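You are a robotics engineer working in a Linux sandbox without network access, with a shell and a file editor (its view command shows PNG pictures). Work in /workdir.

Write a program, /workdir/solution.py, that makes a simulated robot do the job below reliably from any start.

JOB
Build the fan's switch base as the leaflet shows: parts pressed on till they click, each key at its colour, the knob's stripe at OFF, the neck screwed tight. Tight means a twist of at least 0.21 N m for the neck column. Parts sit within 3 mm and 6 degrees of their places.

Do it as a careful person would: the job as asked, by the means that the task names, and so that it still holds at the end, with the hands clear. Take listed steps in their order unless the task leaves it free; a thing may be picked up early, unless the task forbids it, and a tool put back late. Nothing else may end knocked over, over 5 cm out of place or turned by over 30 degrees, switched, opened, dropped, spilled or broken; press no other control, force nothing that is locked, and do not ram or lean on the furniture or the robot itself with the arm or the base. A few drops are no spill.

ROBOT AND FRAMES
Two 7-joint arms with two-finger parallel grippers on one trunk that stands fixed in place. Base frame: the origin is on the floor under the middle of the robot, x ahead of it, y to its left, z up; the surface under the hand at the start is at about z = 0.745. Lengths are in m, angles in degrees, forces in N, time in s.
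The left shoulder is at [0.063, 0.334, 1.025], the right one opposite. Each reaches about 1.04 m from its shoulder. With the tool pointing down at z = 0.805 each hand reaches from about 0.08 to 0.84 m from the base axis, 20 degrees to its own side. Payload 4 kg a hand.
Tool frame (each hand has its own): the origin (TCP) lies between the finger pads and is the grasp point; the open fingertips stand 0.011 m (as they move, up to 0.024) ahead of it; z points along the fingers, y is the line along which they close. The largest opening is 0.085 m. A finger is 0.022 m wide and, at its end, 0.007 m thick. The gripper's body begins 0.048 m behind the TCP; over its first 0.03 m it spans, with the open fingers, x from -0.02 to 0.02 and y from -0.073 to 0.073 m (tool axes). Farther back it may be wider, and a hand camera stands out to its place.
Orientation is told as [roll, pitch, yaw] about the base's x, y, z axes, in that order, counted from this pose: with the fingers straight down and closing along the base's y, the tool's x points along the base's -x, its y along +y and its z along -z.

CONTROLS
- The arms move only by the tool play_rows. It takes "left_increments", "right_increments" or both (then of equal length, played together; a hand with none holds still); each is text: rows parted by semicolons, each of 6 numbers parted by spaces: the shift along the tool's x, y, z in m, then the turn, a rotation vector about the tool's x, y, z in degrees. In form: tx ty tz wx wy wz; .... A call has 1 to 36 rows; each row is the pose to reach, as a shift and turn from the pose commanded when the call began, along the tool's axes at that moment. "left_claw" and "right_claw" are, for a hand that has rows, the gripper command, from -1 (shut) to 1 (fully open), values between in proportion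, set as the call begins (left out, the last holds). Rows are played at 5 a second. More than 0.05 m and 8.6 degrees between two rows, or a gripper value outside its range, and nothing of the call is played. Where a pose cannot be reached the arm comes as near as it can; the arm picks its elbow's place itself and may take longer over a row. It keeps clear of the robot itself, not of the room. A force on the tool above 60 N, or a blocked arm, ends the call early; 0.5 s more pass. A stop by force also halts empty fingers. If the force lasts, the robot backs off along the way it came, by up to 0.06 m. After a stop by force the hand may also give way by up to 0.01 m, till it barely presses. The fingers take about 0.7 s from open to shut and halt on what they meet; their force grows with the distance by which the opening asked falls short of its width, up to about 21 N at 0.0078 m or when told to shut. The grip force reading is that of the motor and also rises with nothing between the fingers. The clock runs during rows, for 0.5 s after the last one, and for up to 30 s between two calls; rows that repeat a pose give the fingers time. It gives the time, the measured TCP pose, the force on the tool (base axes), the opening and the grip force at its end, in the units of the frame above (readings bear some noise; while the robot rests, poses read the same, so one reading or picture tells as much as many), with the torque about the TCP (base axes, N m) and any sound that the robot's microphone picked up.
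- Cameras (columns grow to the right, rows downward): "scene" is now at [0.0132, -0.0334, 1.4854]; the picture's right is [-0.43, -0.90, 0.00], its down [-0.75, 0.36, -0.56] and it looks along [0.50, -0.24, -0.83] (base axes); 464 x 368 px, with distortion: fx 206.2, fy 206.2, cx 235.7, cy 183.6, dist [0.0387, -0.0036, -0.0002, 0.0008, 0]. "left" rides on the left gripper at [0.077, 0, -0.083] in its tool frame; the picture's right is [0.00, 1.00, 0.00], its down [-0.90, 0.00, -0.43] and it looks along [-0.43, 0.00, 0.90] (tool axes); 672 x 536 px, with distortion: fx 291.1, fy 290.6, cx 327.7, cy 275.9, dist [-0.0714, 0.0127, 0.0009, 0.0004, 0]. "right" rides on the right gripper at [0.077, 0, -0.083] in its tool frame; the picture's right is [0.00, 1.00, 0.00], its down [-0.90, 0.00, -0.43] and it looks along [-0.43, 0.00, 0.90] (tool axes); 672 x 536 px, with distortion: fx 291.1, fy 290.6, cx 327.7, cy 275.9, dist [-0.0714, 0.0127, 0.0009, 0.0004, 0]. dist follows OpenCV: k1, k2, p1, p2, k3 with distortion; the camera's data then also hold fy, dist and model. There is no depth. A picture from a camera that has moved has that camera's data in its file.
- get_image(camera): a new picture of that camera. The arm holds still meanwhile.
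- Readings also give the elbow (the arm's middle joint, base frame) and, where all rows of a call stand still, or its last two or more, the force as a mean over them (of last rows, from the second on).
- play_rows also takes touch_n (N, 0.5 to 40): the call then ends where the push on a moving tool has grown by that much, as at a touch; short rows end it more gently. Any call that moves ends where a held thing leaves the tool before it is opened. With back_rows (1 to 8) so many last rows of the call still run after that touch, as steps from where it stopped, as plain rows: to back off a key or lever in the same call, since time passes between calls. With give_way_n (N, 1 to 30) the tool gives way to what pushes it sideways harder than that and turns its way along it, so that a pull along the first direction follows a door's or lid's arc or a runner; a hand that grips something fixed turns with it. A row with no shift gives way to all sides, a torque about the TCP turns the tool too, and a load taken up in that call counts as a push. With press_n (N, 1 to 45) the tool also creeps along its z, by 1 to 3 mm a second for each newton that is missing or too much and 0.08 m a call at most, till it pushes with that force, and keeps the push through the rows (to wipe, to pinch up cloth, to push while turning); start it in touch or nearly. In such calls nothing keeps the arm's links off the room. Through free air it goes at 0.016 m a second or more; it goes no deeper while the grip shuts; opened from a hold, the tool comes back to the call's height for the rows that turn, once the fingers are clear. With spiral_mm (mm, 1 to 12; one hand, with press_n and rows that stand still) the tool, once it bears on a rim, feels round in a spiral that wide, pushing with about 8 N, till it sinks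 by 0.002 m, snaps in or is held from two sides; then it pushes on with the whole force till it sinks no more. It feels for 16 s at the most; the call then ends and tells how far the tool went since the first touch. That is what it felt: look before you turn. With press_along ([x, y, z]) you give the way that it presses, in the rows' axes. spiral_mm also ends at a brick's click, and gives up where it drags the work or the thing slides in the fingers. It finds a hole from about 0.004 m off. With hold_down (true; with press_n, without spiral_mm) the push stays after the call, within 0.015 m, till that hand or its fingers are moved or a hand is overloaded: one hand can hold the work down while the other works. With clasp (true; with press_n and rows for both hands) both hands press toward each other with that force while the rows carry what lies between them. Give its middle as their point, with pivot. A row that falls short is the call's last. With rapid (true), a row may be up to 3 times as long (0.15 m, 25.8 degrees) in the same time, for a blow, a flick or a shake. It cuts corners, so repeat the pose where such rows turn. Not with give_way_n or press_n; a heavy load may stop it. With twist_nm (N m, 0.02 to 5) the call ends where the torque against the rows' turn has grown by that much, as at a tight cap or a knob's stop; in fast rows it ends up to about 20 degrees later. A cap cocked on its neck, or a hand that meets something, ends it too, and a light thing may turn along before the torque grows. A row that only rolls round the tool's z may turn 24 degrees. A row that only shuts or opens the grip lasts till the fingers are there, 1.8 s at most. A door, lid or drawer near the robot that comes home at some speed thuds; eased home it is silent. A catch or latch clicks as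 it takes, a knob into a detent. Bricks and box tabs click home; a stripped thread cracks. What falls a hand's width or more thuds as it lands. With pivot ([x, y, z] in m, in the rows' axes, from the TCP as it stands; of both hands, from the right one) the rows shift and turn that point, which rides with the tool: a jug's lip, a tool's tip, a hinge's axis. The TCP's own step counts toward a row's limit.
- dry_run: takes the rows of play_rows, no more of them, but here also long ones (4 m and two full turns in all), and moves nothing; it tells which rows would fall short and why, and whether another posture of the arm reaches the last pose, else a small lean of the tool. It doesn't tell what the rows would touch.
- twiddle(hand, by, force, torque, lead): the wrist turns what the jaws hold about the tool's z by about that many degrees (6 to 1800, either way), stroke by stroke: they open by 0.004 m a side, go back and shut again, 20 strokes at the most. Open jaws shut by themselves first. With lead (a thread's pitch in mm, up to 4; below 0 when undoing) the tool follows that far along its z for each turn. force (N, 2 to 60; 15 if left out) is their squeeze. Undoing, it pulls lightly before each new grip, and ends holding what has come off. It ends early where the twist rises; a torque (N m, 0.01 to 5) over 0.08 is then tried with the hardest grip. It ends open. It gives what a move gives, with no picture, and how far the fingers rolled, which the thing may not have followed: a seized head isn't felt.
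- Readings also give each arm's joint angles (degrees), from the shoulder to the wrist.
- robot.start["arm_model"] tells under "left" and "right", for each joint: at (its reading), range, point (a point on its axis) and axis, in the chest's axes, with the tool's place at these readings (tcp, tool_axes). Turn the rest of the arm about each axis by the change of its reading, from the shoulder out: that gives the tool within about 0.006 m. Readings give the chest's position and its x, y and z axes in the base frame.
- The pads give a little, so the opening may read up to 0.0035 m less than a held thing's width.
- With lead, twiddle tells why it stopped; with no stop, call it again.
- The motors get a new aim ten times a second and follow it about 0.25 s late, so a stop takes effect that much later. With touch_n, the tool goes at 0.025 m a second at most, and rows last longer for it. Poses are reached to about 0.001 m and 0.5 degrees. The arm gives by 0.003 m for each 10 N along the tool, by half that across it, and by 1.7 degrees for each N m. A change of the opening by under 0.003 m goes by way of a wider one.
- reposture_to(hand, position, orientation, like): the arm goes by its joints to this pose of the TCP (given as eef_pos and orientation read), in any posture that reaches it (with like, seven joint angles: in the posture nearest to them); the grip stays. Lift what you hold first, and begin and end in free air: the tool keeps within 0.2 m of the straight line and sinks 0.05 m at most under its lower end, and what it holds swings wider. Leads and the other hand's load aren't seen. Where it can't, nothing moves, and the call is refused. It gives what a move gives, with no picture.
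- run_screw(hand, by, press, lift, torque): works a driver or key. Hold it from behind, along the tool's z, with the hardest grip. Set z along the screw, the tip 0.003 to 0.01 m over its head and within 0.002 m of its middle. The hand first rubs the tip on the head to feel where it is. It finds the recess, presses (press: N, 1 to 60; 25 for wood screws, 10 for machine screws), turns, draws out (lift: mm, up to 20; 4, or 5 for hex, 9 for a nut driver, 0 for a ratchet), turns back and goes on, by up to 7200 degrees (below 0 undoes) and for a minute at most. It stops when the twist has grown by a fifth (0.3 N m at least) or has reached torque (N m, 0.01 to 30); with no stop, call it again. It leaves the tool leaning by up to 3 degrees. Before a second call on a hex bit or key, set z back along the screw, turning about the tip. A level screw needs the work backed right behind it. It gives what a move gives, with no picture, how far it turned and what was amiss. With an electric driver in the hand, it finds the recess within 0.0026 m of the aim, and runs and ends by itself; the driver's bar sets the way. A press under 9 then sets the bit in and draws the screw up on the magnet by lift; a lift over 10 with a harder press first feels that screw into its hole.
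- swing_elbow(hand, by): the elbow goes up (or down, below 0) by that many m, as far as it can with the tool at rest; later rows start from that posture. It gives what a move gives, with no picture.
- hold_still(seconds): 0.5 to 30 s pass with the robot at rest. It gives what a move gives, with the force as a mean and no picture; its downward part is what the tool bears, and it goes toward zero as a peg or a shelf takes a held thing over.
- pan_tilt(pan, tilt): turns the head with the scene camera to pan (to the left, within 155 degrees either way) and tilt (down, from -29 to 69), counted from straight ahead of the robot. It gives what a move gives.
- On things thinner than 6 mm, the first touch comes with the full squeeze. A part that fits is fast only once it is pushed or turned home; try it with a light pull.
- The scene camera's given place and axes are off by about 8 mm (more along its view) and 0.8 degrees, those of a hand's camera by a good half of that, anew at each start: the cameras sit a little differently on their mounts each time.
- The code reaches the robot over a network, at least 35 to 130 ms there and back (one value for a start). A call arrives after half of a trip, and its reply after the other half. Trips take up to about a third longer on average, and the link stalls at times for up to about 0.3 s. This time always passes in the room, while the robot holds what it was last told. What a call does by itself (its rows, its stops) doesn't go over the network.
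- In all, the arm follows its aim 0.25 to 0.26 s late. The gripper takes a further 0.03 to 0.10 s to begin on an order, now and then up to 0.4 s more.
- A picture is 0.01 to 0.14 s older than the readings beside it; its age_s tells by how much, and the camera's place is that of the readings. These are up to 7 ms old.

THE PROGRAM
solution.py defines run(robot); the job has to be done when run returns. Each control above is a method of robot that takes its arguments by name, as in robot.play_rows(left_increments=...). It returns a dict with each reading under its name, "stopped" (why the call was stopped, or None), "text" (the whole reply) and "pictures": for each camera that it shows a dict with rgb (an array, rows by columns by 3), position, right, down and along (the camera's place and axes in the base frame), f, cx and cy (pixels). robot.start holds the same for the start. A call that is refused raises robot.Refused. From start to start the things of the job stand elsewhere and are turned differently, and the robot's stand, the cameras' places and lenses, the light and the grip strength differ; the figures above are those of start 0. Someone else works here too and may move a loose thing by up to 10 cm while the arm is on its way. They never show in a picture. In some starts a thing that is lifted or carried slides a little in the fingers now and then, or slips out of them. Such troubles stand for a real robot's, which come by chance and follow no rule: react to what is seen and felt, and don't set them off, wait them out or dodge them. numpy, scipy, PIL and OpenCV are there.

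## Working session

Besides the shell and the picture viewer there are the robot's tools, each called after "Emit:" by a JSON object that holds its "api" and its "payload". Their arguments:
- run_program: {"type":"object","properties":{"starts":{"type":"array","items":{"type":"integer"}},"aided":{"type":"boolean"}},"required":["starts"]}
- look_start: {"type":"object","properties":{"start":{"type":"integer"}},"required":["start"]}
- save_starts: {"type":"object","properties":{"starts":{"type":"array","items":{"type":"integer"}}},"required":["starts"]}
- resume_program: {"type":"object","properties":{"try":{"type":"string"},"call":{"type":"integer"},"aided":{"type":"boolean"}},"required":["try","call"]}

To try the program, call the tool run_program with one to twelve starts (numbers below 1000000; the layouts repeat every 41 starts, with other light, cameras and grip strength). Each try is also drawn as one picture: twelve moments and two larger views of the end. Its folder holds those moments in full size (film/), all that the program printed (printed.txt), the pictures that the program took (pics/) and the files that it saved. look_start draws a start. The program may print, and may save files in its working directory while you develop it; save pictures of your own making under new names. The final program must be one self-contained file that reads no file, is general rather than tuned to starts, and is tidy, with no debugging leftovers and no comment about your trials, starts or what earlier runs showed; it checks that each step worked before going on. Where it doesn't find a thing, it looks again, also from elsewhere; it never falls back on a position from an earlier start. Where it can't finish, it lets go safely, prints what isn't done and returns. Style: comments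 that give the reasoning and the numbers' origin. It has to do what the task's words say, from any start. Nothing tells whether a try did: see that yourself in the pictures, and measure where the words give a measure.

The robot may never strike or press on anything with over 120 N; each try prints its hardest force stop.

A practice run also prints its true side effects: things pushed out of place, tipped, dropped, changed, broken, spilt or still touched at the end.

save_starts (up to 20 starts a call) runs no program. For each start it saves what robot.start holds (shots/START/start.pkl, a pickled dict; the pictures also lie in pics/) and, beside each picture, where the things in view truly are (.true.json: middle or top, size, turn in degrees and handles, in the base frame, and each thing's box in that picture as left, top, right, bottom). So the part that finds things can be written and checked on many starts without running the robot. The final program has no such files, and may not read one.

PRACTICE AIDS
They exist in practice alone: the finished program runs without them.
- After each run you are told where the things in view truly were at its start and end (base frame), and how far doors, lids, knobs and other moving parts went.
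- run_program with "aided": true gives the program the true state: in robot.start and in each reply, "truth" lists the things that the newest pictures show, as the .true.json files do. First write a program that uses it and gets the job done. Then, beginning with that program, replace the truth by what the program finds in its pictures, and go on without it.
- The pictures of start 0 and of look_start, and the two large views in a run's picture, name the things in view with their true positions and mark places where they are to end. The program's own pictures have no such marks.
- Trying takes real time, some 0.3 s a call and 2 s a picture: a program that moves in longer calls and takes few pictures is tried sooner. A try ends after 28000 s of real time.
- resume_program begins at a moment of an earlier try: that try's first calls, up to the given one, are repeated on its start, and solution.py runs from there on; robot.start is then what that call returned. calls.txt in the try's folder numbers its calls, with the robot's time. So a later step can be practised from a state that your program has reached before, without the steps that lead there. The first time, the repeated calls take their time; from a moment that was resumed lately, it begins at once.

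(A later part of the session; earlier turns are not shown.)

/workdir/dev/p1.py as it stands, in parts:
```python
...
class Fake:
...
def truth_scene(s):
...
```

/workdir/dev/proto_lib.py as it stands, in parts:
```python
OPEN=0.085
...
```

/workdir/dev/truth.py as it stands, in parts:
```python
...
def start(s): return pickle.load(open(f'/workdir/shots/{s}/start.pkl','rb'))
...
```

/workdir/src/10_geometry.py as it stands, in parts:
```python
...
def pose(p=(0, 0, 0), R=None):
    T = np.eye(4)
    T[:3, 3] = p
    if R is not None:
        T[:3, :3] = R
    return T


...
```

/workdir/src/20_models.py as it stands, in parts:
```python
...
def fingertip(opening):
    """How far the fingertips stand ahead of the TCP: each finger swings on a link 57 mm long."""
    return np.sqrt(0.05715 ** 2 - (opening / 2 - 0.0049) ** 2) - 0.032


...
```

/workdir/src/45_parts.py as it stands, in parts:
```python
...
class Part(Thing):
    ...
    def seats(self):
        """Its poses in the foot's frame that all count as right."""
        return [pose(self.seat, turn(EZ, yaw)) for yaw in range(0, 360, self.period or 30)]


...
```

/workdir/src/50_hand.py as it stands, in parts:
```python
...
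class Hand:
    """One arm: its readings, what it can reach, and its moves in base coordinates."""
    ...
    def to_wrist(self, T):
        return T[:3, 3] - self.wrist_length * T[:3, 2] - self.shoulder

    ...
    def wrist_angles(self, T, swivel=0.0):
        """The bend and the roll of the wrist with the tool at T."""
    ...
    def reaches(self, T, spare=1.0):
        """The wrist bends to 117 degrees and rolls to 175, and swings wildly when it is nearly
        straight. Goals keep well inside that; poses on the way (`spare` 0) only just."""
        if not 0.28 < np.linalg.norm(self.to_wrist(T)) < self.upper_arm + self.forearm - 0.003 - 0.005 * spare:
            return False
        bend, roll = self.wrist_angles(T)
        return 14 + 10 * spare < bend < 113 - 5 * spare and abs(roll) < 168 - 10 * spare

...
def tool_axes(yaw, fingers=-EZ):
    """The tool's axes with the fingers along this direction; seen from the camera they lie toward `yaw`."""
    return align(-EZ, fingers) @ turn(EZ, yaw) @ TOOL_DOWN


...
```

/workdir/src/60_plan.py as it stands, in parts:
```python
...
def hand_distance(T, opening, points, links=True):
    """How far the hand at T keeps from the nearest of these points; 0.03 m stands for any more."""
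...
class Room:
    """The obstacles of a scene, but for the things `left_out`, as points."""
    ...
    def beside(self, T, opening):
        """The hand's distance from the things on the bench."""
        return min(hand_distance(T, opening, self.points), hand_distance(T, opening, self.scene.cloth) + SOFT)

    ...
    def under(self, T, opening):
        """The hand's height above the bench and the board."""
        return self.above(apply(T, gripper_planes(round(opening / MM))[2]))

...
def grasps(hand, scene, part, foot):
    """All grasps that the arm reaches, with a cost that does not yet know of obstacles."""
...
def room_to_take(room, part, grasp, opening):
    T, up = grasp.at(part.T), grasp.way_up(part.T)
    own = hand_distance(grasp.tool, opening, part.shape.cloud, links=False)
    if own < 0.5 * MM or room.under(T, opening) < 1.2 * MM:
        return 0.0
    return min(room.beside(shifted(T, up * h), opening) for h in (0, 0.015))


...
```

```bash
cd /workdir; cat src/45_parts.py src/50_hand.py
```

```text
# ----------------------------------------------------------------------------------------------
# The parts: where they go, and by which faces they can be held
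# ----------------------------------------------------------------------------------------------
class Grip:
    """Two opposite upright faces (mm), `width` apart along the heading `across` and `length` long,
    from z0 up to z1. `ledge` says that they stand on something that the fingertips must stay above."""

    def __init__(self, across, width, length, z0, z1, at=(0, 0), ledge=False):
        self.across, self.width = across, width * MM
        self.centre = np.r_[at, (z0 + z1) / 2] * MM
        self.face = np.array([(0, y * length, z * (z1 - z0)) for y, z in grid((-0.45, -0.45), (0.5, 0.5), 0.1).reshape(-1, 2)]) * MM
        self.ample = min(22 / length, 1) * min(22 / (z1 - z0), 1)       # the share of the face that a pad can cover
        self.lowest = (z0 + 1.2) * MM if ledge else -1.0


class Part(Thing):
    """`seat` is its place in the foot (mm). `catch` is how far above that it first meets something if
    it comes down beside its place, `lowest` how near to its underside the fingertips may come
    there, and `button` where shut fingers can press it home (None if it has no click)."""

    def __init__(self, name, shape, rests, period, grips, seat, catch, lowest, button):
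        super().__init__(name, shape, rests, period)
        self.grips, self.seat, self.catch, self.lowest = grips, np.array(seat) * MM, catch * MM, lowest * MM
        self.button = None if button is None else np.array(button) * MM
        self.fitted = None          # its pose in the foot's frame, once it is in

    def holds(self):
        """(grip, closing direction) for all ways to close on it; a round grip (across None) has many."""
        level = heading(np.cross(self.T[2, :3], EZ))
        return [(grip, turn(EZ, across)) for grip in self.grips
                for across in (level + np.arange(0, 180, 15) if grip.across is None else [grip.across])]

    def seats(self):
        """Its poses in the foot's frame that all count as right."""
        return [pose(self.seat, turn(EZ, yaw)) for yaw in range(0, 360, self.period or 30)]


def make_parts():
    """The parts in the leaflet's order. The keys' places are read from the panel later."""
    upright, lying = [UPRIGHT], ON_SIDES[:1]
    inside = [
        Part("weight", WEIGHT, upright + ON_SIDES[2:3], 180, [Grip(0, 36, 70, 0, 22), Grip(90, 70, 36, 0, 22)], (-46, 26, 10), 19, 5, None),
        Part("capacitor", CAPACITOR, upright + lying, 180, [Grip(0, 36, 13, 0, 19), Grip(90, 13, 36, 0, 19)], (0, -2, 10), 6, 7.5, (0, 0, 18.7)),
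        Part("switch block", BLOCK, upright + ON_SIDES[:2], 360, [Grip(90, 20, 60, 0, 18), Grip(0, 43, 9, 18, 34, (0, -3), True)],
             (0, -42, 10), 6, 7.5, (14.5, -3, 41)),
        Part("timer", TIMER, upright + ON_SIDES, 360, [Grip(0, 48, 40, 0, 21), Grip(90, 40, 48, 0, 21)], (52, 20, 10), 6, 7.5, (4, 0, 40.5)),
        Part("panel", PANEL, upright, 360, [Grip(None, 38, 8, 8.8, 21, (0, 40), True)], (0, 0, 30), 26, 10, None),
        Part("neck", NECK, upright + lying, 0, [Grip(None, 30, 8, 24, 52)], (0, 40, 51), 11, 28, None)]
    keys = [Part(f"{colour} key", shape, upright + lying + ON_SIDES[2:3], 180, [Grip(90, 28, 23, 0, 13), Grip(0, 23, 28, 0, 13)],
                 (0, -45, 44), 7, 2, (0, 0, 14)) for colour, shape in KEYS.items()]
    outside = [Part("knob", KNOB, upright, 360, [Grip(None, 32, 8, 0, 16)], (56, 20, 41), 9.5, 3, (0, 0, 16.5)),
               Part("lens", LENS, upright + lying, 0, [Grip(None, 16, 6, 0, 11)], (-52, 20, 39), 6, 2, (0, 0, 15))]
    return inside, keys, outside


# ----------------------------------------------------------------------------------------------
# The arms
# ----------------------------------------------------------------------------------------------
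CAMERA_AT = np.array([0.0769, 0, -0.0831])      # the hand camera's told place, in tool axes
CAMERA_AIM = unit(np.array([-0.1, 0, 1.0]))     # the middle of the part of its picture that the fingers leave free


class Trouble(Exception):
    """A step did not go as planned; the caller looks again or gives up."""


class Hand:
    """One arm: its readings, what it can reach, and its moves in base coordinates."""

    def __init__(self, robot, name, readings):
        self.robot, self.name, self.readings = robot, name, readings
        self.aim = self.pose                # rows count from the commanded pose, so it is kept here
        self.heard = ""
        self.load = None                    # the part in the fingers
        self.held_at = np.eye(4)            # its pose in tool axes
        self.mount_error, self.wood = np.eye(4), None
        model = robot.start["arm_model"][name]
        chest = pose(readings["chest position"], np.array(readings["chest axes"]).T)
        points = apply(chest, model["point"])
        self.shoulder = points[1]
        self.upper_arm, self.forearm = np.linalg.norm(points[3] - points[1]), np.linalg.norm(points[5] - points[3])
        self.wrist_length = np.linalg.norm(apply(chest, model["tcp"]) - points[5])
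        self.roll_zero = 0.0
        sign = np.sign(np.dot(model["axis"][6], model["tool_axes"][2]))
        self.roll_zero = sign * model["at"][6] - self.wrist_angles(self.pose, self.swivel)[1]

    def reading(self, key):
        return np.array(self.readings[f"{self.name}_{key}"], float)

    @property
    def pose(self):
        R = Rotation.from_euler("xyz", self.reading("orientation"), degrees=True).as_matrix()
        return pose(self.reading("eef_pos"), R @ TOOL_DOWN)

    @property
    def width(self):
        return float(self.reading("width"))

    # --- what the arm can reach ---
    def to_wrist(self, T):
        return T[:3, 3] - self.wrist_length * T[:3, 2] - self.shoulder

    @property
    def swivel(self):
        """How far (degrees) the elbow is swung from straight above the line from shoulder to wrist."""
        line, elbow = unit(self.to_wrist(self.pose)), self.reading("elbow") - self.shoulder
        up = unit(EZ - line[2] * line)
        return np.degrees(np.arctan2(np.cross(line, up) @ elbow, up @ elbow))

    def wrist_angles(self, T, swivel=0.0):
        """The bend and the roll of the wrist with the tool at T."""
        line = self.to_wrist(T)
        length = min(np.linalg.norm(line), self.upper_arm + self.forearm - MM)
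        along = (self.upper_arm ** 2 - self.forearm ** 2 + length ** 2) / (2 * length)
        up = turn(line, swivel) @ unit(EZ - unit(line)[2] * unit(line))
        forearm = (line - along * unit(line) - np.sqrt(max(self.upper_arm ** 2 - along ** 2, 0)) * up) @ T[:3, :3]
        return angle(forearm, EZ), (self.roll_zero + 270 - heading(forearm)) % 360 - 180

    def reaches(self, T, spare=1.0):
        """The wrist bends to 117 degrees and rolls to 175, and swings wildly when it is nearly
        straight. Goals keep well inside that; poses on the way (`spare` 0) only just."""
        if not 0.28 < np.linalg.norm(self.to_wrist(T)) < self.upper_arm + self.forearm - 0.003 - 0.005 * spare:
            return False
        bend, roll = self.wrist_angles(T)
        return 14 + 10 * spare < bend < 113 - 5 * spare and abs(roll) < 168 - 10 * spare

    def drawn_in(self, T):
        """T, moved level toward the shoulder as far as it must be for the arm to reach it."""
        line = self.to_wrist(T)
        most = np.sqrt(max((self.upper_arm + self.forearm - 0.006) ** 2 - line[2] ** 2, 0))
        return shifted(T, -unit(line * [1, 1, 0]) * max(np.linalg.norm(line[:2]) - most, 0))

    def way(self, A, B):
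        """Poses a row apart from A to B, rolling the way round that the wrist allows; None if the
        arm cannot follow them."""
        twist = heading(A[:3, :3].T @ align(B[:3, 2], A[:3, 2]) @ B[:3, 0])
        twist += 360 * round((self.wrist_angles(B)[1] - self.wrist_angles(A)[1] - twist) / 360)
        poses = [self.drawn_in(T) for T in between(A, B, 0.04, twist)]
        rolls = [self.wrist_angles(T)[1] for T in [A] + poses]
        if all(self.reaches(T, 0) for T in poses[2:]) and np.abs(np.diff(rolls)).max() < 60:
            return poses

    # --- calls ---
    def call(self, control, **arguments):
        reply = getattr(self.robot, control)(**arguments)
        self.readings.update({k: v for k, v in reply.items() if k not in ("pictures", "text", "stopped")})
        self.heard += " " + (reply.get("heard") or "")
        return reply

    def play(self, poses, opening=None, **options):
        """One call of play_rows through these poses. Gives the reason if it was stopped."""
        steps = [inv(self.aim) @ T for T in poses]
        options[f"{self.name}_increments"] = ";".join(
            " ".join(f"{v:.5f}" for v in np.r_[S[:3, 3], np.degrees(rotvec(S[:3, :3]))]) for S in steps)
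        if opening is not None:
            options[f"{self.name}_claw"] = float(np.clip(2 * opening / OPEN - 1, -1, 1))
        stopped = self.call("play_rows", **options)["stopped"]
        miss = inv(poses[-1]) @ self.pose
        if stopped and "on the row's line" in stopped:
            line = unit(poses[-1][:3, 3] - self.aim[:3, 3])
            self.aim = shifted(self.aim, line * (line @ (self.pose - self.aim)[:3, 3]))
        elif stopped or "press_n" in options or np.linalg.norm(miss[:3, 3]) > 3 * MM:
            self.aim = self.pose
        else:   # Each move lands some 0.7 mm off; only what stays over several is a wrong idea of the aim.
            self.aim = poses[-1] @ nudged(np.eye(4), 0.25 * np.r_[miss[:3, 3], rotvec(miss[:3, :3])], np.zeros(3))
        return stopped

    def move(self, poses, opening=None):
        """Go through these poses in free air."""
        for first in range(0, len(poses), 35):
            rows = poses[first:first + 35]
            stopped = self.play([halfway(self.aim, rows[0])] + rows, opening)       # half a row, to set off gently
            if stopped or gap(self.pose, rows[-1]) > 0.008:
                raise Trouble(f"the arm did not get where it should ({stopped or 'out of reach'})")

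    def slide(self, by, step=0.02):
        self.move(between(self.aim, shifted(self.aim, by), step))

    def feel(self, by, force, step):
        """Move straight till the push has grown by `force`. The arm stops 0.25 s late, which adds
        about 2 N for each mm of `step`."""
        return self.play(between(self.aim, shifted(self.aim, by), max(step, np.linalg.norm(by) / 35)), touch_n=force)

    def set_opening(self, opening):
        self.play([self.aim], opening)

    def picture(self):
        view = View(self.call("get_image", camera=self.name)["pictures"][self.name], self)
        fingers, links, body = gripper(round(self.width / MM))
        own = [apply(self.pose, solid.corners * [1, side, 1]) for solid in fingers + links + body[:1] for side in (1, -1)]
        view.leave_out(own, 3 if self.mount_error[:3, 3].any() else 20)
        if self.load:
            view.leave_out([apply(self.pose @ self.held_at, self.load.shape.corners)], 8)
        return view


def gap(A, B):
    """How far apart two poses are: the way that a point 0.1 m from them has to go, at the most."""
    return np.linalg.norm(A[:3, 3] - B[:3, 3]) + 0.1 * np.linalg.norm(rotvec(A[:3, :3].T @ B[:3, :3]))


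def halfway(A, B):
    return pose((A + B)[:3, 3] / 2, A[:3, :3] @ cv2.Rodrigues(rotvec(A[:3, :3].T @ B[:3, :3]) / 2)[0])


def between(A, B, step, twist=None):
    """Rows, a `step` and 8 degrees apart at the most, along the straight line from A to B. The tool's
    z swings over while it rolls by `twist`."""
    swing = align(A[:3, 2], B[:3, 2])
    twist = heading(A[:3, :3].T @ swing.T @ B[:3, 0]) if twist is None else twist
    count = max(np.linalg.norm(B[:3, 3] - A[:3, 3]) / step, np.hypot(twist, angle(A[:3, 2], B[:3, 2])) / 8, 0.5)
    return [pose(A[:3, 3] + s * (B - A)[:3, 3], cv2.Rodrigues(s * rotvec(swing))[0] @ A[:3, :3] @ turn(EZ, s * twist))
            for s in np.linspace(0, 1, int(np.ceil(count)) + 1)[1:]]


def tool_axes(yaw, fingers=-EZ):
    """The tool's axes with the fingers along this direction; seen from the camera they lie toward `yaw`."""
    return align(-EZ, fingers) @ turn(EZ, yaw) @ TOOL_DOWN


def leaning(toward, degrees):
    """The direction that leans from straight down by `degrees` toward a heading."""
    return turn(EZ, toward) @ turn(EY, -degrees) @ -EZ


def viewing(place, distance, R):
    """The tool's pose, with the axes R, from which its camera sees this place from this distance."""
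    return pose(place - R @ (CAMERA_AT + distance * CAMERA_AIM), R)
```

```bash
cd /workdir; cat src/60_plan.py; cat dev/p1.py dev/lib.py dev/rec.py dev/truth.py
```

```text
# ----------------------------------------------------------------------------------------------
# Planning: room for the hand, routes, viewpoints and grasps
# ----------------------------------------------------------------------------------------------
SOFT = 0.015            # cloth gives way, so the hand may come this much closer to it than to hard things


@functools.lru_cache(maxsize=None)
def gripper_planes(opening_mm, links=True):
    solids = [solid for group in gripper(opening_mm)[::1 if links else 2] for solid in group]
    corners = np.vstack([solid.corners * [1, side, 1] for solid in solids for side in (1, -1)])
    return np.vstack([s.normals for s in solids]).T.astype(np.float32), np.concatenate([s.offsets for s in solids]), corners


def hand_distance(T, opening, points, links=True):
    """How far the hand at T keeps from the nearest of these points; 0.03 m stands for any more."""
    q = apply(inv(T), points)
    q[:, 1] = np.abs(q[:, 1])
    q = q[(q[:, 2] < 0.055) & (q[:, 1] < 0.11) & (np.abs(q[:, 0] - 0.02) < 0.11)].astype(np.float32)
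    normals, offsets, _ = gripper_planes(round(opening / MM), links)
    return (q @ normals - offsets).reshape(len(q), len(offsets) // 6, 6).max(2).min(initial=0.03)


class Room:
    """The obstacles of a scene, but for the things `left_out`, as points."""

    def __init__(self, scene, *left_out):
        self.scene = scene
        points = np.vstack([apply(thing.T, thing.shape.cloud) for thing in scene.others(*left_out)] + [np.zeros((0, 3))])
        points = points[np.argsort(-points[:, 2])]          # the hand comes from above: keep the top of each 2.5 mm column
        self.points = points[np.unique(np.round(points[:, :2] / 0.0025) @ [1, 4096], return_index=True)[1]]

    def beside(self, T, opening):
        """The hand's distance from the things on the bench."""
        return min(hand_distance(T, opening, self.points), hand_distance(T, opening, self.scene.cloth) + SOFT)

    def above(self, points):
        return (points[:, 2] - self.scene.floor(points[:, :2], 3 * MM)).min()

    def under(self, T, opening):
        """The hand's height above the bench and the board."""
        return self.above(apply(T, gripper_planes(round(opening / MM))[2]))

    def around(self, shape, T):
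        """A carried part's distance from the things on the bench."""
        q = apply(inv(T), np.vstack([self.points, self.scene.cloth - SOFT * EZ]))
        return shape.distance(q[np.linalg.norm(q - shape.middle, axis=1) < shape.radius + 0.03]).min(initial=0.03)

    def free(self, T, opening, load=None, held_at=None):
        room = min(self.beside(T, opening), self.under(T, opening))
        if load:
            room = min(room, self.around(load.shape, T @ held_at), self.above(apply(T @ held_at, load.shape.rough)))
        return room


def route(hand, room, goal, opening):
    """Rows from the hand's aim to the goal: the straight way, lifted where it has to be to keep 22 mm
    from everything. A carried part stays low like this, and cannot fall far."""
    start, way = hand.aim, hand.way(hand.aim, goal)
    if way is None:
        raise Trouble("the arm has no way to there")
    way = [start] + way

    def free(T):
        return room.free(T, opening, hand.load, hand.held_at)

    def raised(T, z):
        return hand.drawn_in(shifted(T, EZ * (z - T[2, 3])))

    ends, heights = [(T, free(T)) for T in (start, goal)], []
    for T in way:
        wanted = min([0.022] + [max(own, 0) + 0.25 * gap(T, end) - 0.002 for end, own in ends])
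        heights.append(next((z for z in T[2, 3] + np.arange(0, 0.35, 0.01) if free(raised(T, z)) >= wanted or T is start), None))
    if None in heights:
        raise Trouble("the way is blocked")
    needs = np.where(np.array(heights) > [T[2, 3] for T in way], heights, 0)
    needs = np.maximum(needs, np.maximum(np.r_[needs[1:], 0], np.r_[0, needs[:-1]]))       # rise a row early, sink a row late
    needs = np.minimum(np.maximum.accumulate(needs), np.maximum.accumulate(needs[::-1])[::-1])
    corners = [start] + [raised(T, max(z, T[2, 3])) for T, z in zip(way, needs)] + [goal]
    rows = []
    for A, B in zip(corners, corners[1:]):      # the arm rounds corners off, the less the slower it goes
        rows += between(A, B, 0.045 if np.linalg.norm((B - A)[:2, 3]) > 0.01 else 0.02) if gap(A, B) > 0.1 * MM else []
    return rows[:-1] + [halfway(([start] + rows)[-2], goal), goal] if rows else [goal]


def viewpoint(hand, scene, place, size, sight, left_out=()):
    """A tool pose from which the camera sees what is within `size` of a place from near by, as far as
    may be along `sight`."""
    room, near = Room(scene, hand.load), max(0.17, 2.1 * size)
    around = np.vstack([at_height(place[:2] + circle(0.4 * min(size, 0.05), n=6), place[2]), place])
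    options = []
    for fingers in [-EZ] + [leaning(toward, lean) for toward in range(0, 360, 30) for lean in (15, 30, 45)]:
        for yaw in range(0, 360, 30):
            R = tool_axes(yaw, fingers)
            cost = angle(R @ CAMERA_AIM, sight) / 15 + np.arccos(np.clip((np.sum(R * hand.aim[:3, :3]) - 1) / 2, -1, 1))
            options += [(cost + 5 * (far - 1), viewing(place, near * far, R)) for far in (1, 1.25, 1.6, 2.1)]
    for _, T in sorted(options, key=lambda option: option[0]):
        if hand.reaches(T) and room.free(T, max(hand.width, 0.06), hand.load, hand.held_at) > 0.022:
            eye = apply(T, CAMERA_AT)
            hidden = [other.shape.blocks(apply(inv(other.T), around), apply(inv(other.T), eye)) for other in scene.others(*left_out)]
            if np.any(hidden + [np.zeros(len(around), bool)], 0).sum() <= 1 and hand.way(hand.aim, T):
                return T
    raise Trouble("no place to look from")


class Grasp:
    """A way to take a part: the tool's pose in the part's frame, and where the part is then to go.
    That is its seat (in the foot's frame), or else a `rest` on the bench for a better grasp."""

    def __init__(self, grip, tool, cost, seat=None, rest=None):
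        self.grip, self.tool, self.cost, self.seat, self.rest = grip, tool, cost, seat, rest
        self.opening = min(grip.width + 0.016, OPEN)

    def at(self, T):
        return T @ self.tool

    def way_up(self, T):
        """The direction nearest to straight up in which the open fingers can leave the part."""
        closing = self.at(T)[:3, 1]
        return unit(EZ - closing[2] * closing)


PAD_SHIFTS = grid((-8, -10), (8.1, 15), 1.0).reshape(-1, 2) * MM        # along the tool's x and z, from a face's centre


def pad_places(scene, part, grip, axes, R, rest, lowest):
    """Where the pads can lie on a grip's faces with the tool's axes R (in the part's frame), as
    (cost, tool pose). The fingertips stay off the bench, both as the part lies and in its `rest`."""
    face = grip.face @ axes.T @ R
    covered = (np.abs(face[:, 0] - PAD_SHIFTS[:, :1]) < 0.011) & (np.abs(PAD_SHIFTS[:, 1:] - face[:, 2] - 0.016) < 0.016)
    hold = np.minimum(covered.mean(1) / grip.ample, 0.85)
    lever = np.abs(covered @ grip.face[:, 1]) / np.maximum(covered.sum(1), 1)
    cost = 6 * (0.85 - hold) + 200 * lever + 60 * np.abs(PAD_SHIFTS[:, 0]) + 5 * PAD_SHIFTS[:, 1]
    tips = grip.centre + PAD_SHIFTS @ R[:, ::2].T
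    corners = tips[:, None] + rectangle(-0.011, 0.011, -grip.width / 2 - 0.014, grip.width / 2 + 0.014) @ R[:, :2].T
    lying = apply(part.T, corners)
    good = (hold > 0.3) & (corners[..., 2].min(1) >= max(lowest, grip.lowest) - 1e-6)
    good &= (lying[..., 2] - scene.floor(lying[..., :2], 3 * MM)).min(1) > 1.7 * MM
    good &= (corners @ rest[2]).min(1) > (part.shape.corners @ rest[2]).min() + 1.7 * MM
    places = []
    while good.any() and len(places) < 3:       # the best, and two that are shallower
        i = np.flatnonzero(good)[cost[good].argmin()]
        places.append((cost[i], pose(tips[i] - fingertip(grip.width) * R[:, 2], R)))
        good &= PAD_SHIFTS[:, 1] < PAD_SHIFTS[i, 1] - 1.5 * MM
    return places


def grasps(hand, scene, part, foot):
    """All grasps that the arm reaches, with a cost that does not yet know of obstacles."""
    overturned = part.T[2, 2] < -0.5
    for (grip, axes), lean, side in itertools.product(part.holds(), range(-180, 180, 15), (1, -1)):
        closing = axes[:, 0]
        fingers = turn(closing, lean) @ -EZ
        R = np.c_[np.cross(side * closing, fingers), side * closing, fingers]
        slant = angle(part.T[:3, :3] @ fingers, -EZ)
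        rough = part.T @ pose(grip.centre - 0.02 * fingers, R)
        if slant > 65 or not hand.reaches(hand.drawn_in(rough)) or gap(hand.drawn_in(rough), rough) > 0.012:
            continue
        cost = slant / 60 + abs(hand.wrist_angles(rough)[1] - hand.wrist_angles(hand.aim)[1]) / 400
        if part.shape is PANEL:         # closed across the hub's offset, the panel would swing down in the fingers
            cost += 6 * closing[0] ** 2
        if abs(lean) <= (0 if part.shape in (NECK, PANEL) or part.shape in KEYS.values() else 15):
            for (extra, tool), seat in itertools.product(pad_places(scene, part, grip, axes, R, UPRIGHT, part.lowest), part.seats()):
                if hand.reaches(part.T @ tool) and hand.reaches(shifted(foot @ seat @ tool, EZ * (part.catch + 0.008))):
                    swing = abs(hand.wrist_angles(foot @ seat @ tool)[1] - hand.wrist_angles(rough)[1])
                    yield Grasp(grip, tool, cost + extra + abs(lean) / 10 + swing / 400, seat=seat)
        rest = turn(closing, -90 * np.sign(lean)) if overturned else UPRIGHT      # turned over, it goes on its side first
        if angle(rest @ fingers, -EZ) < 65:
            for extra, tool in pad_places(scene, part, grip, axes, R, rest, -1.0):
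                if hand.reaches(part.T @ tool):
                    yield Grasp(grip, tool, cost + extra + 5 + angle(rest @ fingers, -EZ) / 60, rest=rest)


def crowding(room, ample):
    """What it costs to have this little room; below a fifth of `ample` it is out of the question."""
    return 8 * max(1 - room / ample, 0) ** 2 if room > 0.2 * ample else np.inf


def room_to_take(room, part, grasp, opening):
    T, up = grasp.at(part.T), grasp.way_up(part.T)
    own = hand_distance(grasp.tool, opening, part.shape.cloud, links=False)
    if own < 0.5 * MM or room.under(T, opening) < 1.2 * MM:
        return 0.0
    return min(room.beside(shifted(T, up * h), opening) for h in (0, 0.015))


def choose_grasp(hand, scene, part, foot):
    """The grasp with the best hold and the most room, at the part and at its seat."""
    room, best, lowest = Room(scene, part), None, np.inf
    for grasp in sorted(grasps(hand, scene, part, foot), key=lambda grasp: grasp.cost):
        if grasp.cost >= lowest:
            break
        cost = grasp.cost
        if grasp.seat is not None:
            cost += crowding(room.beside(foot @ grasp.seat @ grasp.tool, grasp.grip.width + 0.005) + 0.001, 0.003)
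        for spare, extra in ((0.016, 0), (0.010, 0.4), (0.006, 1.5), (0.004, 3)):     # narrower fingers need less room, but a better aim
            opening = min(grasp.grip.width + spare, OPEN)
            if cost + extra < lowest:
                total = cost + extra + crowding(room_to_take(room, part, grasp, opening), 0.006)
                if total < lowest and hand.way(hand.aim, grasp.at(part.T)) and (
                        grasp.seat is None or hand.way(grasp.at(part.T), foot @ grasp.seat @ grasp.tool)):
                    best, lowest, grasp.opening = grasp, total, opening
    if best is None:
        raise Trouble(f"no way to take the {part.name}")
    return best


def choose_rest(hand, scene, part, held_at, rest):
    """A pose on a free, flat spot of the bench for the held part, where the tool reaches it upright."""
    room, start = Room(scene, part), hand.aim
    spots = scene.bench[np.abs(np.linalg.norm(scene.bench - hand.shoulder[:2], axis=1) - 0.52) < 0.15 - part.shape.radius / 3]
    flat = np.abs(scene.off_board(spots)[0]) - np.linalg.norm((part.shape.rough - part.shape.middle)[:, :2], axis=1).max()
    space = cKDTree(np.vstack([room.points[:, :2], scene.cloth[:, :2], scene.beyond])).query(spots)[0] - part.shape.radius
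    cost = 40 * np.maximum(0.06 - space, 0) + 3 * np.linalg.norm(spots - start[:2, 3], axis=1)
    good = (flat > 0.012 - part.shape.radius / 4) & (space > 0.02 - part.shape.radius / 5)
    for spot in spots[good][np.argsort(cost[good])][:60]:
        turns = Rotation.from_rotvec(np.radians(np.arange(0, 360, 15))[:, None] * EZ).as_matrix() @ rest
        poses = scene.settle(part.shape, turns, np.tile(spot, (len(turns), 1)))
        for T in sorted(poses, key=lambda T: gap(T @ inv(held_at), start)):
            tool, footprint = T @ inv(held_at), apply(T, part.shape.rough)[:, :2]
            side = scene.off_board(footprint)[0]
            if (min(side.max(), -side.min()) < -0.005 and hand.reaches(tool) and room.beside(tool, hand.width + 0.012) > 0.008
                    and room.under(tool, hand.width + 0.012) > 0.5 * MM and room.around(part.shape, T) > 0.015 and hand.way(start, tool)):
                return T
    raise Trouble(f"no room to put the {part.name} down")
# offline planner test on true layouts
from lib import *
NAME={'iron ballast weight':'weight','top panel':'panel','capacitor':'capacitor','key switch block':'switch block','clockwork timer':'timer','neck column':'neck','timer knob':'knob','lamp lens':'lens'}
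class Fake:
    def __init__(s,st): s.start=st
def truth_scene(s):
    L=things(s)
    for r in glob.glob(f'/workdir/runs/017_start{s}'): L=alltruth(r.split('/')[-1])
    inside,keys,outside=make_parts();foot=Thing('foot',FOOT);leaf=Thing('leaflet',LEAFLET);S=Scene([foot,leaf]+inside+keys+outside)
    f=[t for t in L if t['name'] in('desk fan foot','switch parts board')]
    if not f: return None
    foot.T=pose(f[0]['centre'][:2]+[0.754],turn(EZ,-90));S.board=shifted(foot.T,[0,0,-0.009])
    lf=[t for t in L if 'leaflet' in t['name']]
    c,yaw=(np.array(lf[0]['centre']),lf[0]['yaw']) if lf else (foot.T[:3,3]+[0.26,0,0],-90)
    R=turn(EZ,yaw);leaf.T=pose(np.r_[(c-R@LEAFLET.middle)[:2],TABLE],R)
    ks=list(keys)
    for t in L:
        p=ks.pop(0) if t['name']=='speed key' and ks else next((p for p in inside+outside if p.name==NAME.get(t['name'])),None)
        if p is None: continue
        if t['tilt']>60:
            best=None
            for rest in ON_SIDES:
                for yaw in range(0,360,5):
                    R=turn(EZ,yaw)@rest;hgt=np.ptp(p.shape.corners@R[2])
                    e=abs(hgt-np.ptp(t['foot_top_z']))*1000+(abs((heading(R[:,0])-t['yaw']+180)%360-180)/20 if abs(R[2,0])<0.5 else 2)
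                    if p.name=='neck': e=abs(heading(R[:,2])-(60 if t['centre'][1]>0.1 else 60+37*s))
                    if best is None or e<best[0]: best=(e,R)
            R=best[1]
        else: R=turn(EZ,t['yaw'])
        p.T=S.settle(p.shape,R[None],np.array([t['centre'][:2]]))[0]
    for k,x in zip(keys,(-14.5,14.5,-43.5,43.5)): k.seat[0]=x*MM
    G=grid((0.33,-0.8),(1.0,0.2),0.02).reshape(-1,2);S.bench=G;S.beyond=np.vstack([grid((0.28,-0.9),(0.3,0.3),0.01).reshape(-1,2),grid((0.3,-0.65),(0.38,-0.48),0.01).reshape(-1,2)])
    C=grid((0.4,0),(1.0,0.4),0.01).reshape(-1,2);d=np.maximum(0.105-np.linalg.norm(C-[0.561,0.25],axis=1),0.12-np.linalg.norm(C-[0.85,0.214],axis=1))
    S.cloth=at_height(C,TABLE+np.minimum(0.005+1.2*d,0.11))[d>0]
    return S,foot,inside+keys+outside
if __name__=='__main__':
  for s in map(int,sys.argv[1:]):
    st=start(s);h=Hand(Fake(st),'right',dict(st));h.aim=pose([0.55,-0.3,0.95],tool_axes(180));r=truth_scene(s)
    if r is None: print(s,'no foot');continue
    S,foot,parts=r;out=[];t0=time.time();n=0
    for p in parts:
        if p.T is None: p.T=foot.T@p.seats()[0];continue
        try:
            for k in range(3):
                V=viewpoint(h,S,p.middle,p.shape.radius,leaning(heading(p.middle-h.shoulder),15),[p]);n+=len(route(h,Room(S),V,0.06));h.aim=V
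                g=choose_grasp(h,S,p,foot.T);T=g.at(p.T);hov=shifted(T,g.way_up(p.T)*0.035);hov=h.drawn_in(hov);n+=len(route(h,Room(S),hov,g.opening));h.aim=hov
                rm=room_to_take(Room(S,p),p,g,g.opening);lean=angle(g.tool[:3,2],-EZ)
                h.readings['right_width']=g.grip.width;h.load=p;h.held_at=inv(g.tool)
                if g.seat is None or lean>1 or rm<0.005 or g.cost>3: out.append(f"{p.name}:{'S' if g.seat is None else 'd'}{lean:.0f}/r{rm*1000:.0f}/o{(g.opening-g.grip.width)*1000:.0f}/c{g.cost:.1f}")
                Q=foot.T@g.seat if g.seat is not None else choose_rest(h,S,p,h.held_at,g.rest)
                B=shifted(Q@g.tool,EZ*(p.catch+0.008));n+=len(route(h,Room(S,p),B,g.grip.width));h.aim=h.drawn_in(shifted(B,EZ*0.03));p.T=Q;h.load=None
                if g.seat is not None: break
            else: out.append(f'{p.name} LOOP!')
        except Trouble as e:
            out.append(f'{p.name} FAIL({e})');p.T=foot.T@p.seats()[0];h.load=None;h.aim=pose([0.55,-0.3,0.95],tool_axes(180))
    print(s,'%.0fs'%(time.time()-t0),n,*out,flush=True)
import sys,glob,time
from truth import *
for f in sorted(glob.glob('/workdir/src/*.py')): exec(compile(open(f).read(),f,'exec'))
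np.set_printoptions(precision=2,suppress=True,linewidth=180)
class H:
    def __init__(s): s.mount_error=np.eye(4)
def oldmask(v):
    m=np.ones(v.free.shape,np.uint8)
    cv2.fillPoly(m,[np.array([[0,420],[150,385],[195,330],[270,330],[275,400],[235,520],[490,520],[440,400],[445,330],[520,330],[570,385],[720,420],[720,584],[0,584]])],0)
    v.free&=m>0
def alltruth(run):
    out={}
    for n,k,r,t in log(run):
        for t in r.get('truth',[]): out.setdefault((t['name'],tuple(np.round(t['centre'],2))),t)
    return list(out.values())
def draw(v,sh,T,size=500,rad=None,gamma=0.7,others=(),reach=2,show=True):
    c=apply(T,sh.middle);u=v.project(c);z=apply(inv(v.pose),c)[2];r=(rad or sh.radius*1.2)*v.f/z;k=size/(2*r)
    M=np.array([[-k,0,size/2+k*u[0]],[0,-k,size/2+k*u[1]]])
    a=cv2.warpAffine(v.rgb[...,::-1].copy(),M,(size,size),flags=cv2.INTER_CUBIC);a=(255*(a/255.)**gamma).astype(np.uint8)
    if show:
        idx,P,g,r,w=match_edges(v,sh,T,reach,others)
        for p,rr,ww in zip(v.project(P)@M[:,:2].T+M[:,2],r,w):
            cv2.circle(a,tuple(int(round(x*8)) for x in p),8,(0,255,0) if abs(rr)<0.6 and ww>0.3 else (0,0,255),-1,cv2.LINE_AA,3)
    return a
def best(V,sh,T,n):
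    c=apply(T,sh.middle);L=[v for v in V if v.shows(v.project(apply(T,sh.corners))).mean()>0.8]
    return sorted(L,key=lambda v:np.linalg.norm(v.pose[:3,3]-c))[:n]
RUNS=[f'017_start{s}' for s in (7,9,11,12,13,16,20,22,25,26,30,31)]
def tool_of(v):
    R=v.told[:3,:3];c,s=np.cos(np.radians(25.5)),np.sin(np.radians(25.5))
    return v.told@inv(pose([0.0769,0,-0.0831],np.array([[0,1,0],[-c,0,-s],[-s,0,c]]).T))
def hand_points(T,w):
    f,l,b=gripper(round(w/MM));return [apply(T,s.corners*[1,m,1]) for s in f+l+b[:1] for m in (1,-1)]
import pickle, time as _time
class Rec:
    """practice only: keeps every call and reply"""
    def __init__(s,robot):
        s.r=robot;s.Refused=robot.Refused;s.start=robot.start;s.f=open('log.pkl','wb');s.n=0
        pickle.dump(('start',{},robot.start,0),s.f)
    def __getattr__(s,n):
        def call(**k):
            t=_time.time();out=getattr(s.r,n)(**k);s.n+=1
            pickle.dump((n,k,out,_time.time()-t),s.f);s.f.flush();return out
        return call
import json,glob,pickle,numpy as np
def things(s):
    out={}
    for c in ('scene','right','left'):
        for t in json.load(open(f'/workdir/shots/{s}/pics/000_{c}.true.json'))['things']:
            out[(t['name'],tuple(t['centre']))]=t
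    return list(out.values())
def start(s): return pickle.load(open(f'/workdir/shots/{s}/start.pkl','rb'))
import cv2
def project(pic,P):
    P=np.asarray(P,float).reshape(-1,3)-pic['position']
    x=P@pic['right'];y=P@pic['down'];z=P@pic['along'];x=x/z;y=y/z
    k1,k2,p1,p2,k3=pic['dist'];r=x*x+y*y;g=1+k1*r+k2*r*r+k3*r**3
    return np.c_[pic['cx']+pic['f']*(x*g+2*p1*x*y+p2*(r+2*x*x)),pic['cy']+pic['fy']*(y*g+p1*(r+2*y*y)+2*p2*x*y)]
def ortho(pic,x0,x1,y0,y1,z,res):
    xs=np.arange(x1,x0,-res);ys=np.arange(y1,y0,-res)
    X,Y=np.meshgrid(xs,ys,indexing='ij')
    uv=project(pic,np.c_[X.ravel(),Y.ravel(),np.full(X.size,z)]).reshape(X.shape+(2,)).astype(np.float32)
    return cv2.remap(pic['rgb'][...,::-1].copy(),uv[...,0],uv[...,1],cv2.INTER_CUBIC)
def log(run):
    out=[]
    with open(f'/workdir/runs/{run}/log.pkl','rb') as f:
        while True:
            try: out.append(pickle.load(f))
            except EOFError: return out
def pics(run,cam='right'):
    return [r['pictures'][cam] for n,k,r,t in log(run) if n=='get_image' and cam in r['pictures']]
def crops(P,c,rad,size=300,maxd=0.2,n=8):
    out=[]
    for i,p in enumerate(P):
        d=(np.array(c)-p['position']);z=d@p['along']
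        if z<0.05 or np.linalg.norm(d)>maxd: continue
        u=project(p,c)[0];r=rad*p['f']/z
        if not(r<u[0]<672-r and r<u[1]<345-r*0.5): continue
        k=size/(2*r);M=np.array([[-k,0,size/2+k*u[0]],[0,-k,size/2+k*u[1]]])
        a=cv2.warpAffine(p['rgb'][...,::-1].copy(),M,(size,size),flags=cv2.INTER_LANCZOS4)
        cv2.putText(a,str(i),(3,15),0,0.5,(0,0,255),1);out.append((np.linalg.norm(d),a))
    out.sort(key=lambda x:x[0]);out=[a for _,a in out[:n]]
    return out+[np.zeros((size,size,3),np.uint8)]*(n-len(out))
```

View /workdir/start0/pics/000_scene.png

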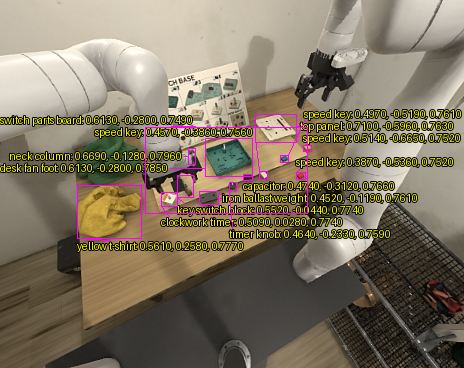

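```bash
cd /workdir/dev; cat > p2.py <<'E'
from p1 import *
s=int(sys.argv[1]);name=sys.argv[2]
st=start(s);h=Hand(Fake(st),'right',dict(st));h.aim=pose([0.55,-0.3,0.95],tool_axes(180))
S,foot,parts=truth_scene(s)
for p in parts:
    if p.name==name: break
    p.T=foot.T@p.seats()[0]
print(p.T)
room=Room(S,p)
G=sorted(grasps(h,S,p,foot.T),key=lambda g:g.cost)
print(len(G))
for g in G[:25]:
    print('S' if g.seat is None else 'd','c%.2f'%g.cost,'w',g.grip.width,'tip',(g.tool[:3,3]+fingertip(g.grip.width)*g.tool[:3,2])*1000,'z',g.tool[:3,2],
      'seatroom',None if g.seat is None else round(1000*room.beside(foot.T@g.seat@g.tool,g.grip.width+0.005),1),'take',[round(1000*room_to_take(room,p,g,min(g.grip.width+sp,OPEN)),1) for sp in (0.016,0.01,0.006)],
      'own %.1f'%(1000*hand_distance(g.tool,g.grip.width+0.016,p.shape.cloud,links=False)),'under %.1f'%(1000*room.under(g.at(p.T),g.grip.width+0.016)))
E
OMP_NUM_THREADS=1 python p2.py 9 weight
```

```text
[[ 0.99  0.14  0.    0.73]
 [-0.14  0.99  0.   -0.07]
 [ 0.    0.    1.    0.75]
 [ 0.    0.    0.    1.  ]]
63
d c3.49 w 0.07 tip [ 0.78 -0.    8.1 ] z [ 0.26 -0.   -0.97] seatroom -7.8 take [np.float64(10.7), np.float64(10.7), np.float64(10.7)] own 8.1 under 11.0
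d c3.55 w 0.036000000000000004 tip [0.   2.71 8.62] z [ 0.    0.26 -0.97] seatroom -2.3 take [np.float64(20.4), np.float64(21.0), np.float64(21.4)] own 8.1 under 8.2
d c3.65 w 0.07 tip [ 0.78 -0.    8.1 ] z [ 0.26 -0.   -0.97] seatroom -8.1 take [np.float64(10.7), np.float64(10.7), np.float64(10.7)] own 8.1 under 11.0
d c3.77 w 0.07 tip [ 0.78 -0.    8.1 ] z [ 0.26 -0.   -0.97] seatroom -7.8 take [np.float64(-1.4), np.float64(-1.4), np.float64(-1.4)] own 8.1 under 11.0
d c4.02 w 0.036000000000000004 tip [ 0.    2.19 10.55] z [ 0.    0.26 -0.97] seatroom -1.5 take [np.float64(20.4), np.float64(21.0), np.float64(21.4)] own 8.1 under 10.1
d c4.11 w 0.07 tip [ 1.22 -0.   10.29] z [ 0.26 -0.   -0.97] seatroom -7.0 take [np.float64(11.7), np.float64(11.7), np.float64(11.7)] own 8.1 under 13.2
d c4.17 w 0.07 tip [ 0.78 -0.    8.1 ] z [ 0.26 -0.   -0.97] seatroom -8.1 take [np.float64(-1.4), np.float64(-1.4), np.float64(-1.4)] own 8.1 under 11.0
d c4.27 w 0.07 tip [ 1.22 -0.   10.29] z [ 0.26 -0.   -0.97] seatroom -7.2 take [np.float64(11.7), np.float64(11.7), np.float64(11.7)] own 8.1 under 13.2
d c4.39 w 0.07 tip [ 1.22 -0.   10.29] z [ 0.26 -0.   -0.97] seatroom -7.0 take [np.float64(0.6), np.float64(0.6), np.float64(0.6)] own 8.1 under 13.2
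d c4.55 w 0.036000000000000004 tip [ 0.    1.67 12.48] z [ 0.    0.26 -0.97] seatroom -0.7 take [np.float64(20.4), np.float64(21.0), np.float64(21.4)] own 8.1 under 12.1
d c4.75 w 0.07 tip [ 0.71 -0.   12.22] z [ 0.26 -0.   -0.97] seatroom -5.9 take [np.float64(11.7), np.float64(11.7), np.float64(11.7)] own 8.1 under 15.2
d c4.78 w 0.07 tip [ 1.22 -0.   10.29] z [ 0.26 -0.   -0.97] seatroom -7.2 take [np.float64(0.6), np.float64(0.6), np.float64(0.6)] own 8.1 under 13.2
d c4.91 w 0.07 tip [ 0.71 -0.   12.22] z [ 0.26 -0.   -0.97] seatroom -6.5 take [np.float64(11.7), np.float64(11.7), np.float64(11.7)] own 8.1 under 15.2
d c5.03 w 0.07 tip [ 0.71 -0.   12.22] z [ 0.26 -0.   -0.97] seatroom -5.9 take [np.float64(2.0), np.float64(2.0), np.float64(2.0)] own 8.1 under 15.2
d c5.42 w 0.07 tip [ 0.71 -0.   12.22] z [ 0.26 -0.   -0.97] seatroom -6.5 take [np.float64(2.0), np.float64(2.0), np.float64(2.0)] own 8.1 under 15.2
S c6.09 w 0.07 tip [ 3.74 -0.    4.76] z [ 0.26 -0.   -0.97] seatroom None take [np.float64(12.5), np.float64(12.5), np.float64(12.5)] own 8.1 under 7.7
S c6.13 w 0.036000000000000004 tip [0.   1.55 5.2 ] z [ 0.    0.26 -0.97] seatroom None take [np.float64(20.7), np.float64(21.3), np.float64(20.9)] own 8.1 under 4.8
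S c6.19 w 0.036000000000000004 tip [0.   1.55 5.2 ] z [ 0.    0.26 -0.97] seatroom None take [np.float64(20.7), np.float64(21.3), np.float64(20.9)] own 8.1 under 4.8
S c6.37 w 0.07 tip [ 3.74 -0.    4.76] z [ 0.26 -0.   -0.97] seatroom None take [np.float64(-5.1), np.float64(-5.1), np.float64(-5.1)] own 8.1 under 7.7
S c6.43 w 0.07 tip [ 2.26 -0.    6.43] z [ 0.26 -0.   -0.97] seatroom None take [np.float64(11.7), np.float64(11.7), np.float64(11.7)] own 8.1 under 9.4
S c6.70 w 0.07 tip [ 2.26 -0.    6.43] z [ 0.26 -0.   -0.97] seatroom None take [np.float64(-3.4), np.float64(-3.4), np.float64(-3.4)] own 8.1 under 9.4
S c6.80 w 0.036000000000000004 tip [0.  2.  7.4] z [ 0.    0.26 -0.97] seatroom None take [np.float64(20.7), np.float64(21.3), np.float64(21.4)] own 8.1 under 7.0
S c6.82 w 0.07 tip [ 5.6 -0.   7.3] z [ 0.5  -0.   -0.87] seatroom None take [np.float64(-5.8), np.float64(-5.8), np.float64(-5.8)] own 8.1 under 7.0
S c6.82 w 0.036000000000000004 tip [0.   4.23 7.67] z [ 0.    0.5  -0.87] seatroom None take [np.float64(11.6), np.float64(11.6), np.float64(11.6)] own 8.1 under 4.3
S c6.85 w 0.036000000000000004 tip [0.   4.23 7.67] z [ 0.    0.5  -0.87] seatroom None take [np.float64(27.5), np.float64(29.2), np.float64(29.2)] own 8.1 under 4.3
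```

```bash
cd /workdir/dev; cat >> p2.py <<'E'
print(h.upper_arm,h.forearm,h.wrist_length,h.shoulder,foot.T[:3,3])
for yaw in (0,90,180,270):
    T=pose(p.middle,tool_axes(yaw));print(yaw,np.linalg.norm(h.to_wrist(T)),h.wrist_angles(T),h.reaches(T))
E
OMP_NUM_THREADS=1 python p2.py 9 weight | tail -5;OMP_NUM_THREADS=1 python p2.py 7 weight
```

```text
0.42082240909913526 0.31443172549855714 0.3095006462028796 [ 0.06 -0.34  1.02] [ 0.71 -0.28  0.75]
0 0.7260829300709005 (np.float64(83.41278004056618), np.float64(-160.45962998136542)) False
90 0.7260829300709005 (np.float64(83.41278004056618), np.float64(109.54037001872462)) True
180 0.7260829300709005 (np.float64(83.41278004056618), np.float64(19.540370018814656)) True
270 0.7260829300709005 (np.float64(83.41278004056618), np.float64(-70.45962998109542)) True
[[ 1.   -0.02  0.    0.48]
 [ 0.02  1.    0.   -0.27]
 [ 0.    0.    1.    0.75]
 [ 0.    0.    0.    1.  ]]
93
d c0.47 w 0.036000000000000004 tip [0. 0. 7.] z [ 0.  0. -1.] seatroom -2.6 take [np.float64(12.6), np.float64(14.8), np.float64(16.4)] own 8.1 under 9.5
d c0.47 w 0.036000000000000004 tip [0. 0. 7.] z [ 0.  0. -1.] seatroom -2.6 take [np.float64(12.6), np.float64(14.8), np.float64(16.4)] own 8.1 under 9.5
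d c0.65 w 0.07 tip [0. 0. 5.] z [ 0.  0. -1.] seatroom -8.7 take [np.float64(30.0), np.float64(30.0), np.float64(30.0)] own 8.1 under 11.0
d c0.66 w 0.07 tip [0. 0. 5.] z [ 0.  0. -1.] seatroom -8.7 take [np.float64(30.0), np.float64(30.0), np.float64(30.0)] own 8.1 under 11.0
d c0.97 w 0.036000000000000004 tip [0. 0. 9.] z [ 0.  0. -1.] seatroom -2.8 take [np.float64(13.3), np.float64(15.6), np.float64(17.2)] own 8.1 under 11.5
d c0.98 w 0.036000000000000004 tip [0. 0. 9.] z [ 0.  0. -1.] seatroom -2.8 take [np.float64(13.3), np.float64(15.6), np.float64(17.2)] own 8.1 under 11.5
d c1.02 w 0.07 tip [-2.  0.  7.] z [ 0.  0. -1.] seatroom -7.9 take [np.float64(30.0), np.float64(30.0), np.float64(30.0)] own 8.1 under 13.0
d c1.03 w 0.07 tip [-2.  0.  7.] z [ 0.  0. -1.] seatroom -7.9 take [np.float64(30.0), np.float64(30.0), np.float64(30.0)] own 8.1 under 13.0
d c1.70 w 0.07 tip [-2.  0.  9.] z [ 0.  0. -1.] seatroom -7.1 take [np.float64(30.0), np.float64(30.0), np.float64(30.0)] own 8.1 under 15.0
d c1.71 w 0.07 tip [-2.  0.  9.] z [ 0.  0. -1.] seatroom -7.1 take [np.float64(30.0), np.float64(30.0), np.float64(30.0)] own 8.1 under 15.0
d c1.72 w 0.036000000000000004 tip [ 0.  0. 12.] z [ 0.  0. -1.] seatroom -1.9 take [np.float64(14.4), np.float64(16.8), np.float64(18.4)] own 8.1 under 14.5
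d c1.73 w 0.036000000000000004 tip [ 0.  0. 12.] z [ 0.  0. -1.] seatroom -1.9 take [np.float64(14.4), np.float64(16.8), np.float64(18.4)] own 8.1 under 14.5
d c3.41 w 0.07 tip [-0.78  0.    8.1 ] z [-0.26  0.   -0.97] seatroom -7.8 take [np.float64(30.0), np.float64(30.0), np.float64(30.0)] own 8.1 under 11.0
d c3.42 w 0.07 tip [-0.78  0.    8.1 ] z [-0.26  0.   -0.97] seatroom -8.1 take [np.float64(30.0), np.float64(30.0), np.float64(30.0)] own 8.1 under 11.0
d c3.43 w 0.036000000000000004 tip [0.   2.71 8.62] z [ 0.    0.26 -0.97] seatroom -5.3 take [np.float64(10.6), np.float64(13.0), np.float64(13.3)] own 8.1 under 8.2
d c3.44 w 0.036000000000000004 tip [ 0.   -2.71  8.62] z [ 0.   -0.26 -0.97] seatroom -5.3 take [np.float64(12.0), np.float64(13.5), np.float64(14.1)] own 8.1 under 8.2
d c3.73 w 0.036000000000000004 tip [ 0.   -2.71  8.62] z [ 0.   -0.26 -0.97] seatroom -2.3 take [np.float64(12.0), np.float64(13.5), np.float64(14.1)] own 8.1 under 8.2
d c3.78 w 0.036000000000000004 tip [0.   2.71 8.62] z [ 0.    0.26 -0.97] seatroom -2.3 take [np.float64(10.6), np.float64(13.0), np.float64(13.3)] own 8.1 under 8.2
d c3.90 w 0.036000000000000004 tip [ 0.    2.19 10.55] z [ 0.    0.26 -0.97] seatroom -5.0 take [np.float64(11.4), np.float64(13.8), np.float64(14.7)] own 8.1 under 10.1
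d c3.91 w 0.036000000000000004 tip [ 0.   -2.19 10.55] z [ 0.   -0.26 -0.97] seatroom -5.0 take [np.float64(12.8), np.float64(14.1), np.float64(14.9)] own 8.1 under 10.1
d c4.03 w 0.07 tip [-1.22  0.   10.29] z [-0.26  0.   -0.97] seatroom -7.0 take [np.float64(30.0), np.float64(30.0), np.float64(30.0)] own 8.1 under 13.2
d c4.04 w 0.07 tip [-1.22  0.   10.29] z [-0.26  0.   -0.97] seatroom -7.2 take [np.float64(30.0), np.float64(30.0), np.float64(30.0)] own 8.1 under 13.2
d c4.20 w 0.036000000000000004 tip [ 0.   -2.19 10.55] z [ 0.   -0.26 -0.97] seatroom -1.5 take [np.float64(12.8), np.float64(14.1), np.float64(14.9)] own 8.1 under 10.1
d c4.25 w 0.036000000000000004 tip [ 0.    2.19 10.55] z [ 0.    0.26 -0.97] seatroom -1.5 take [np.float64(11.4), np.float64(13.8), np.float64(14.7)] own 8.1 under 10.1
d c4.43 w 0.036000000000000004 tip [ 0.    1.67 12.48] z [ 0.    0.26 -0.97] seatroom -5.3 take [np.float64(12.2), np.float64(14.5), np.float64(15.4)] own 8.1 under 12.1
0.4208434982270726 0.3144103846885469 0.3095000323101759 [ 0.06 -0.34  1.02] [ 0.61 -0.28  0.75]
0 0.42565931045795985 (np.float64(29.327747607303454), np.float64(-172.5991885773422)) False
90 0.42565931045795985 (np.float64(29.327747607303454), np.float64(97.40081142274778)) True
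180 0.42565931045795985 (np.float64(29.327747607303454), np.float64(7.400811422837819)) True
270 0.42565931045795985 (np.float64(29.327747607303454), np.float64(-82.5991885770722)) True
```

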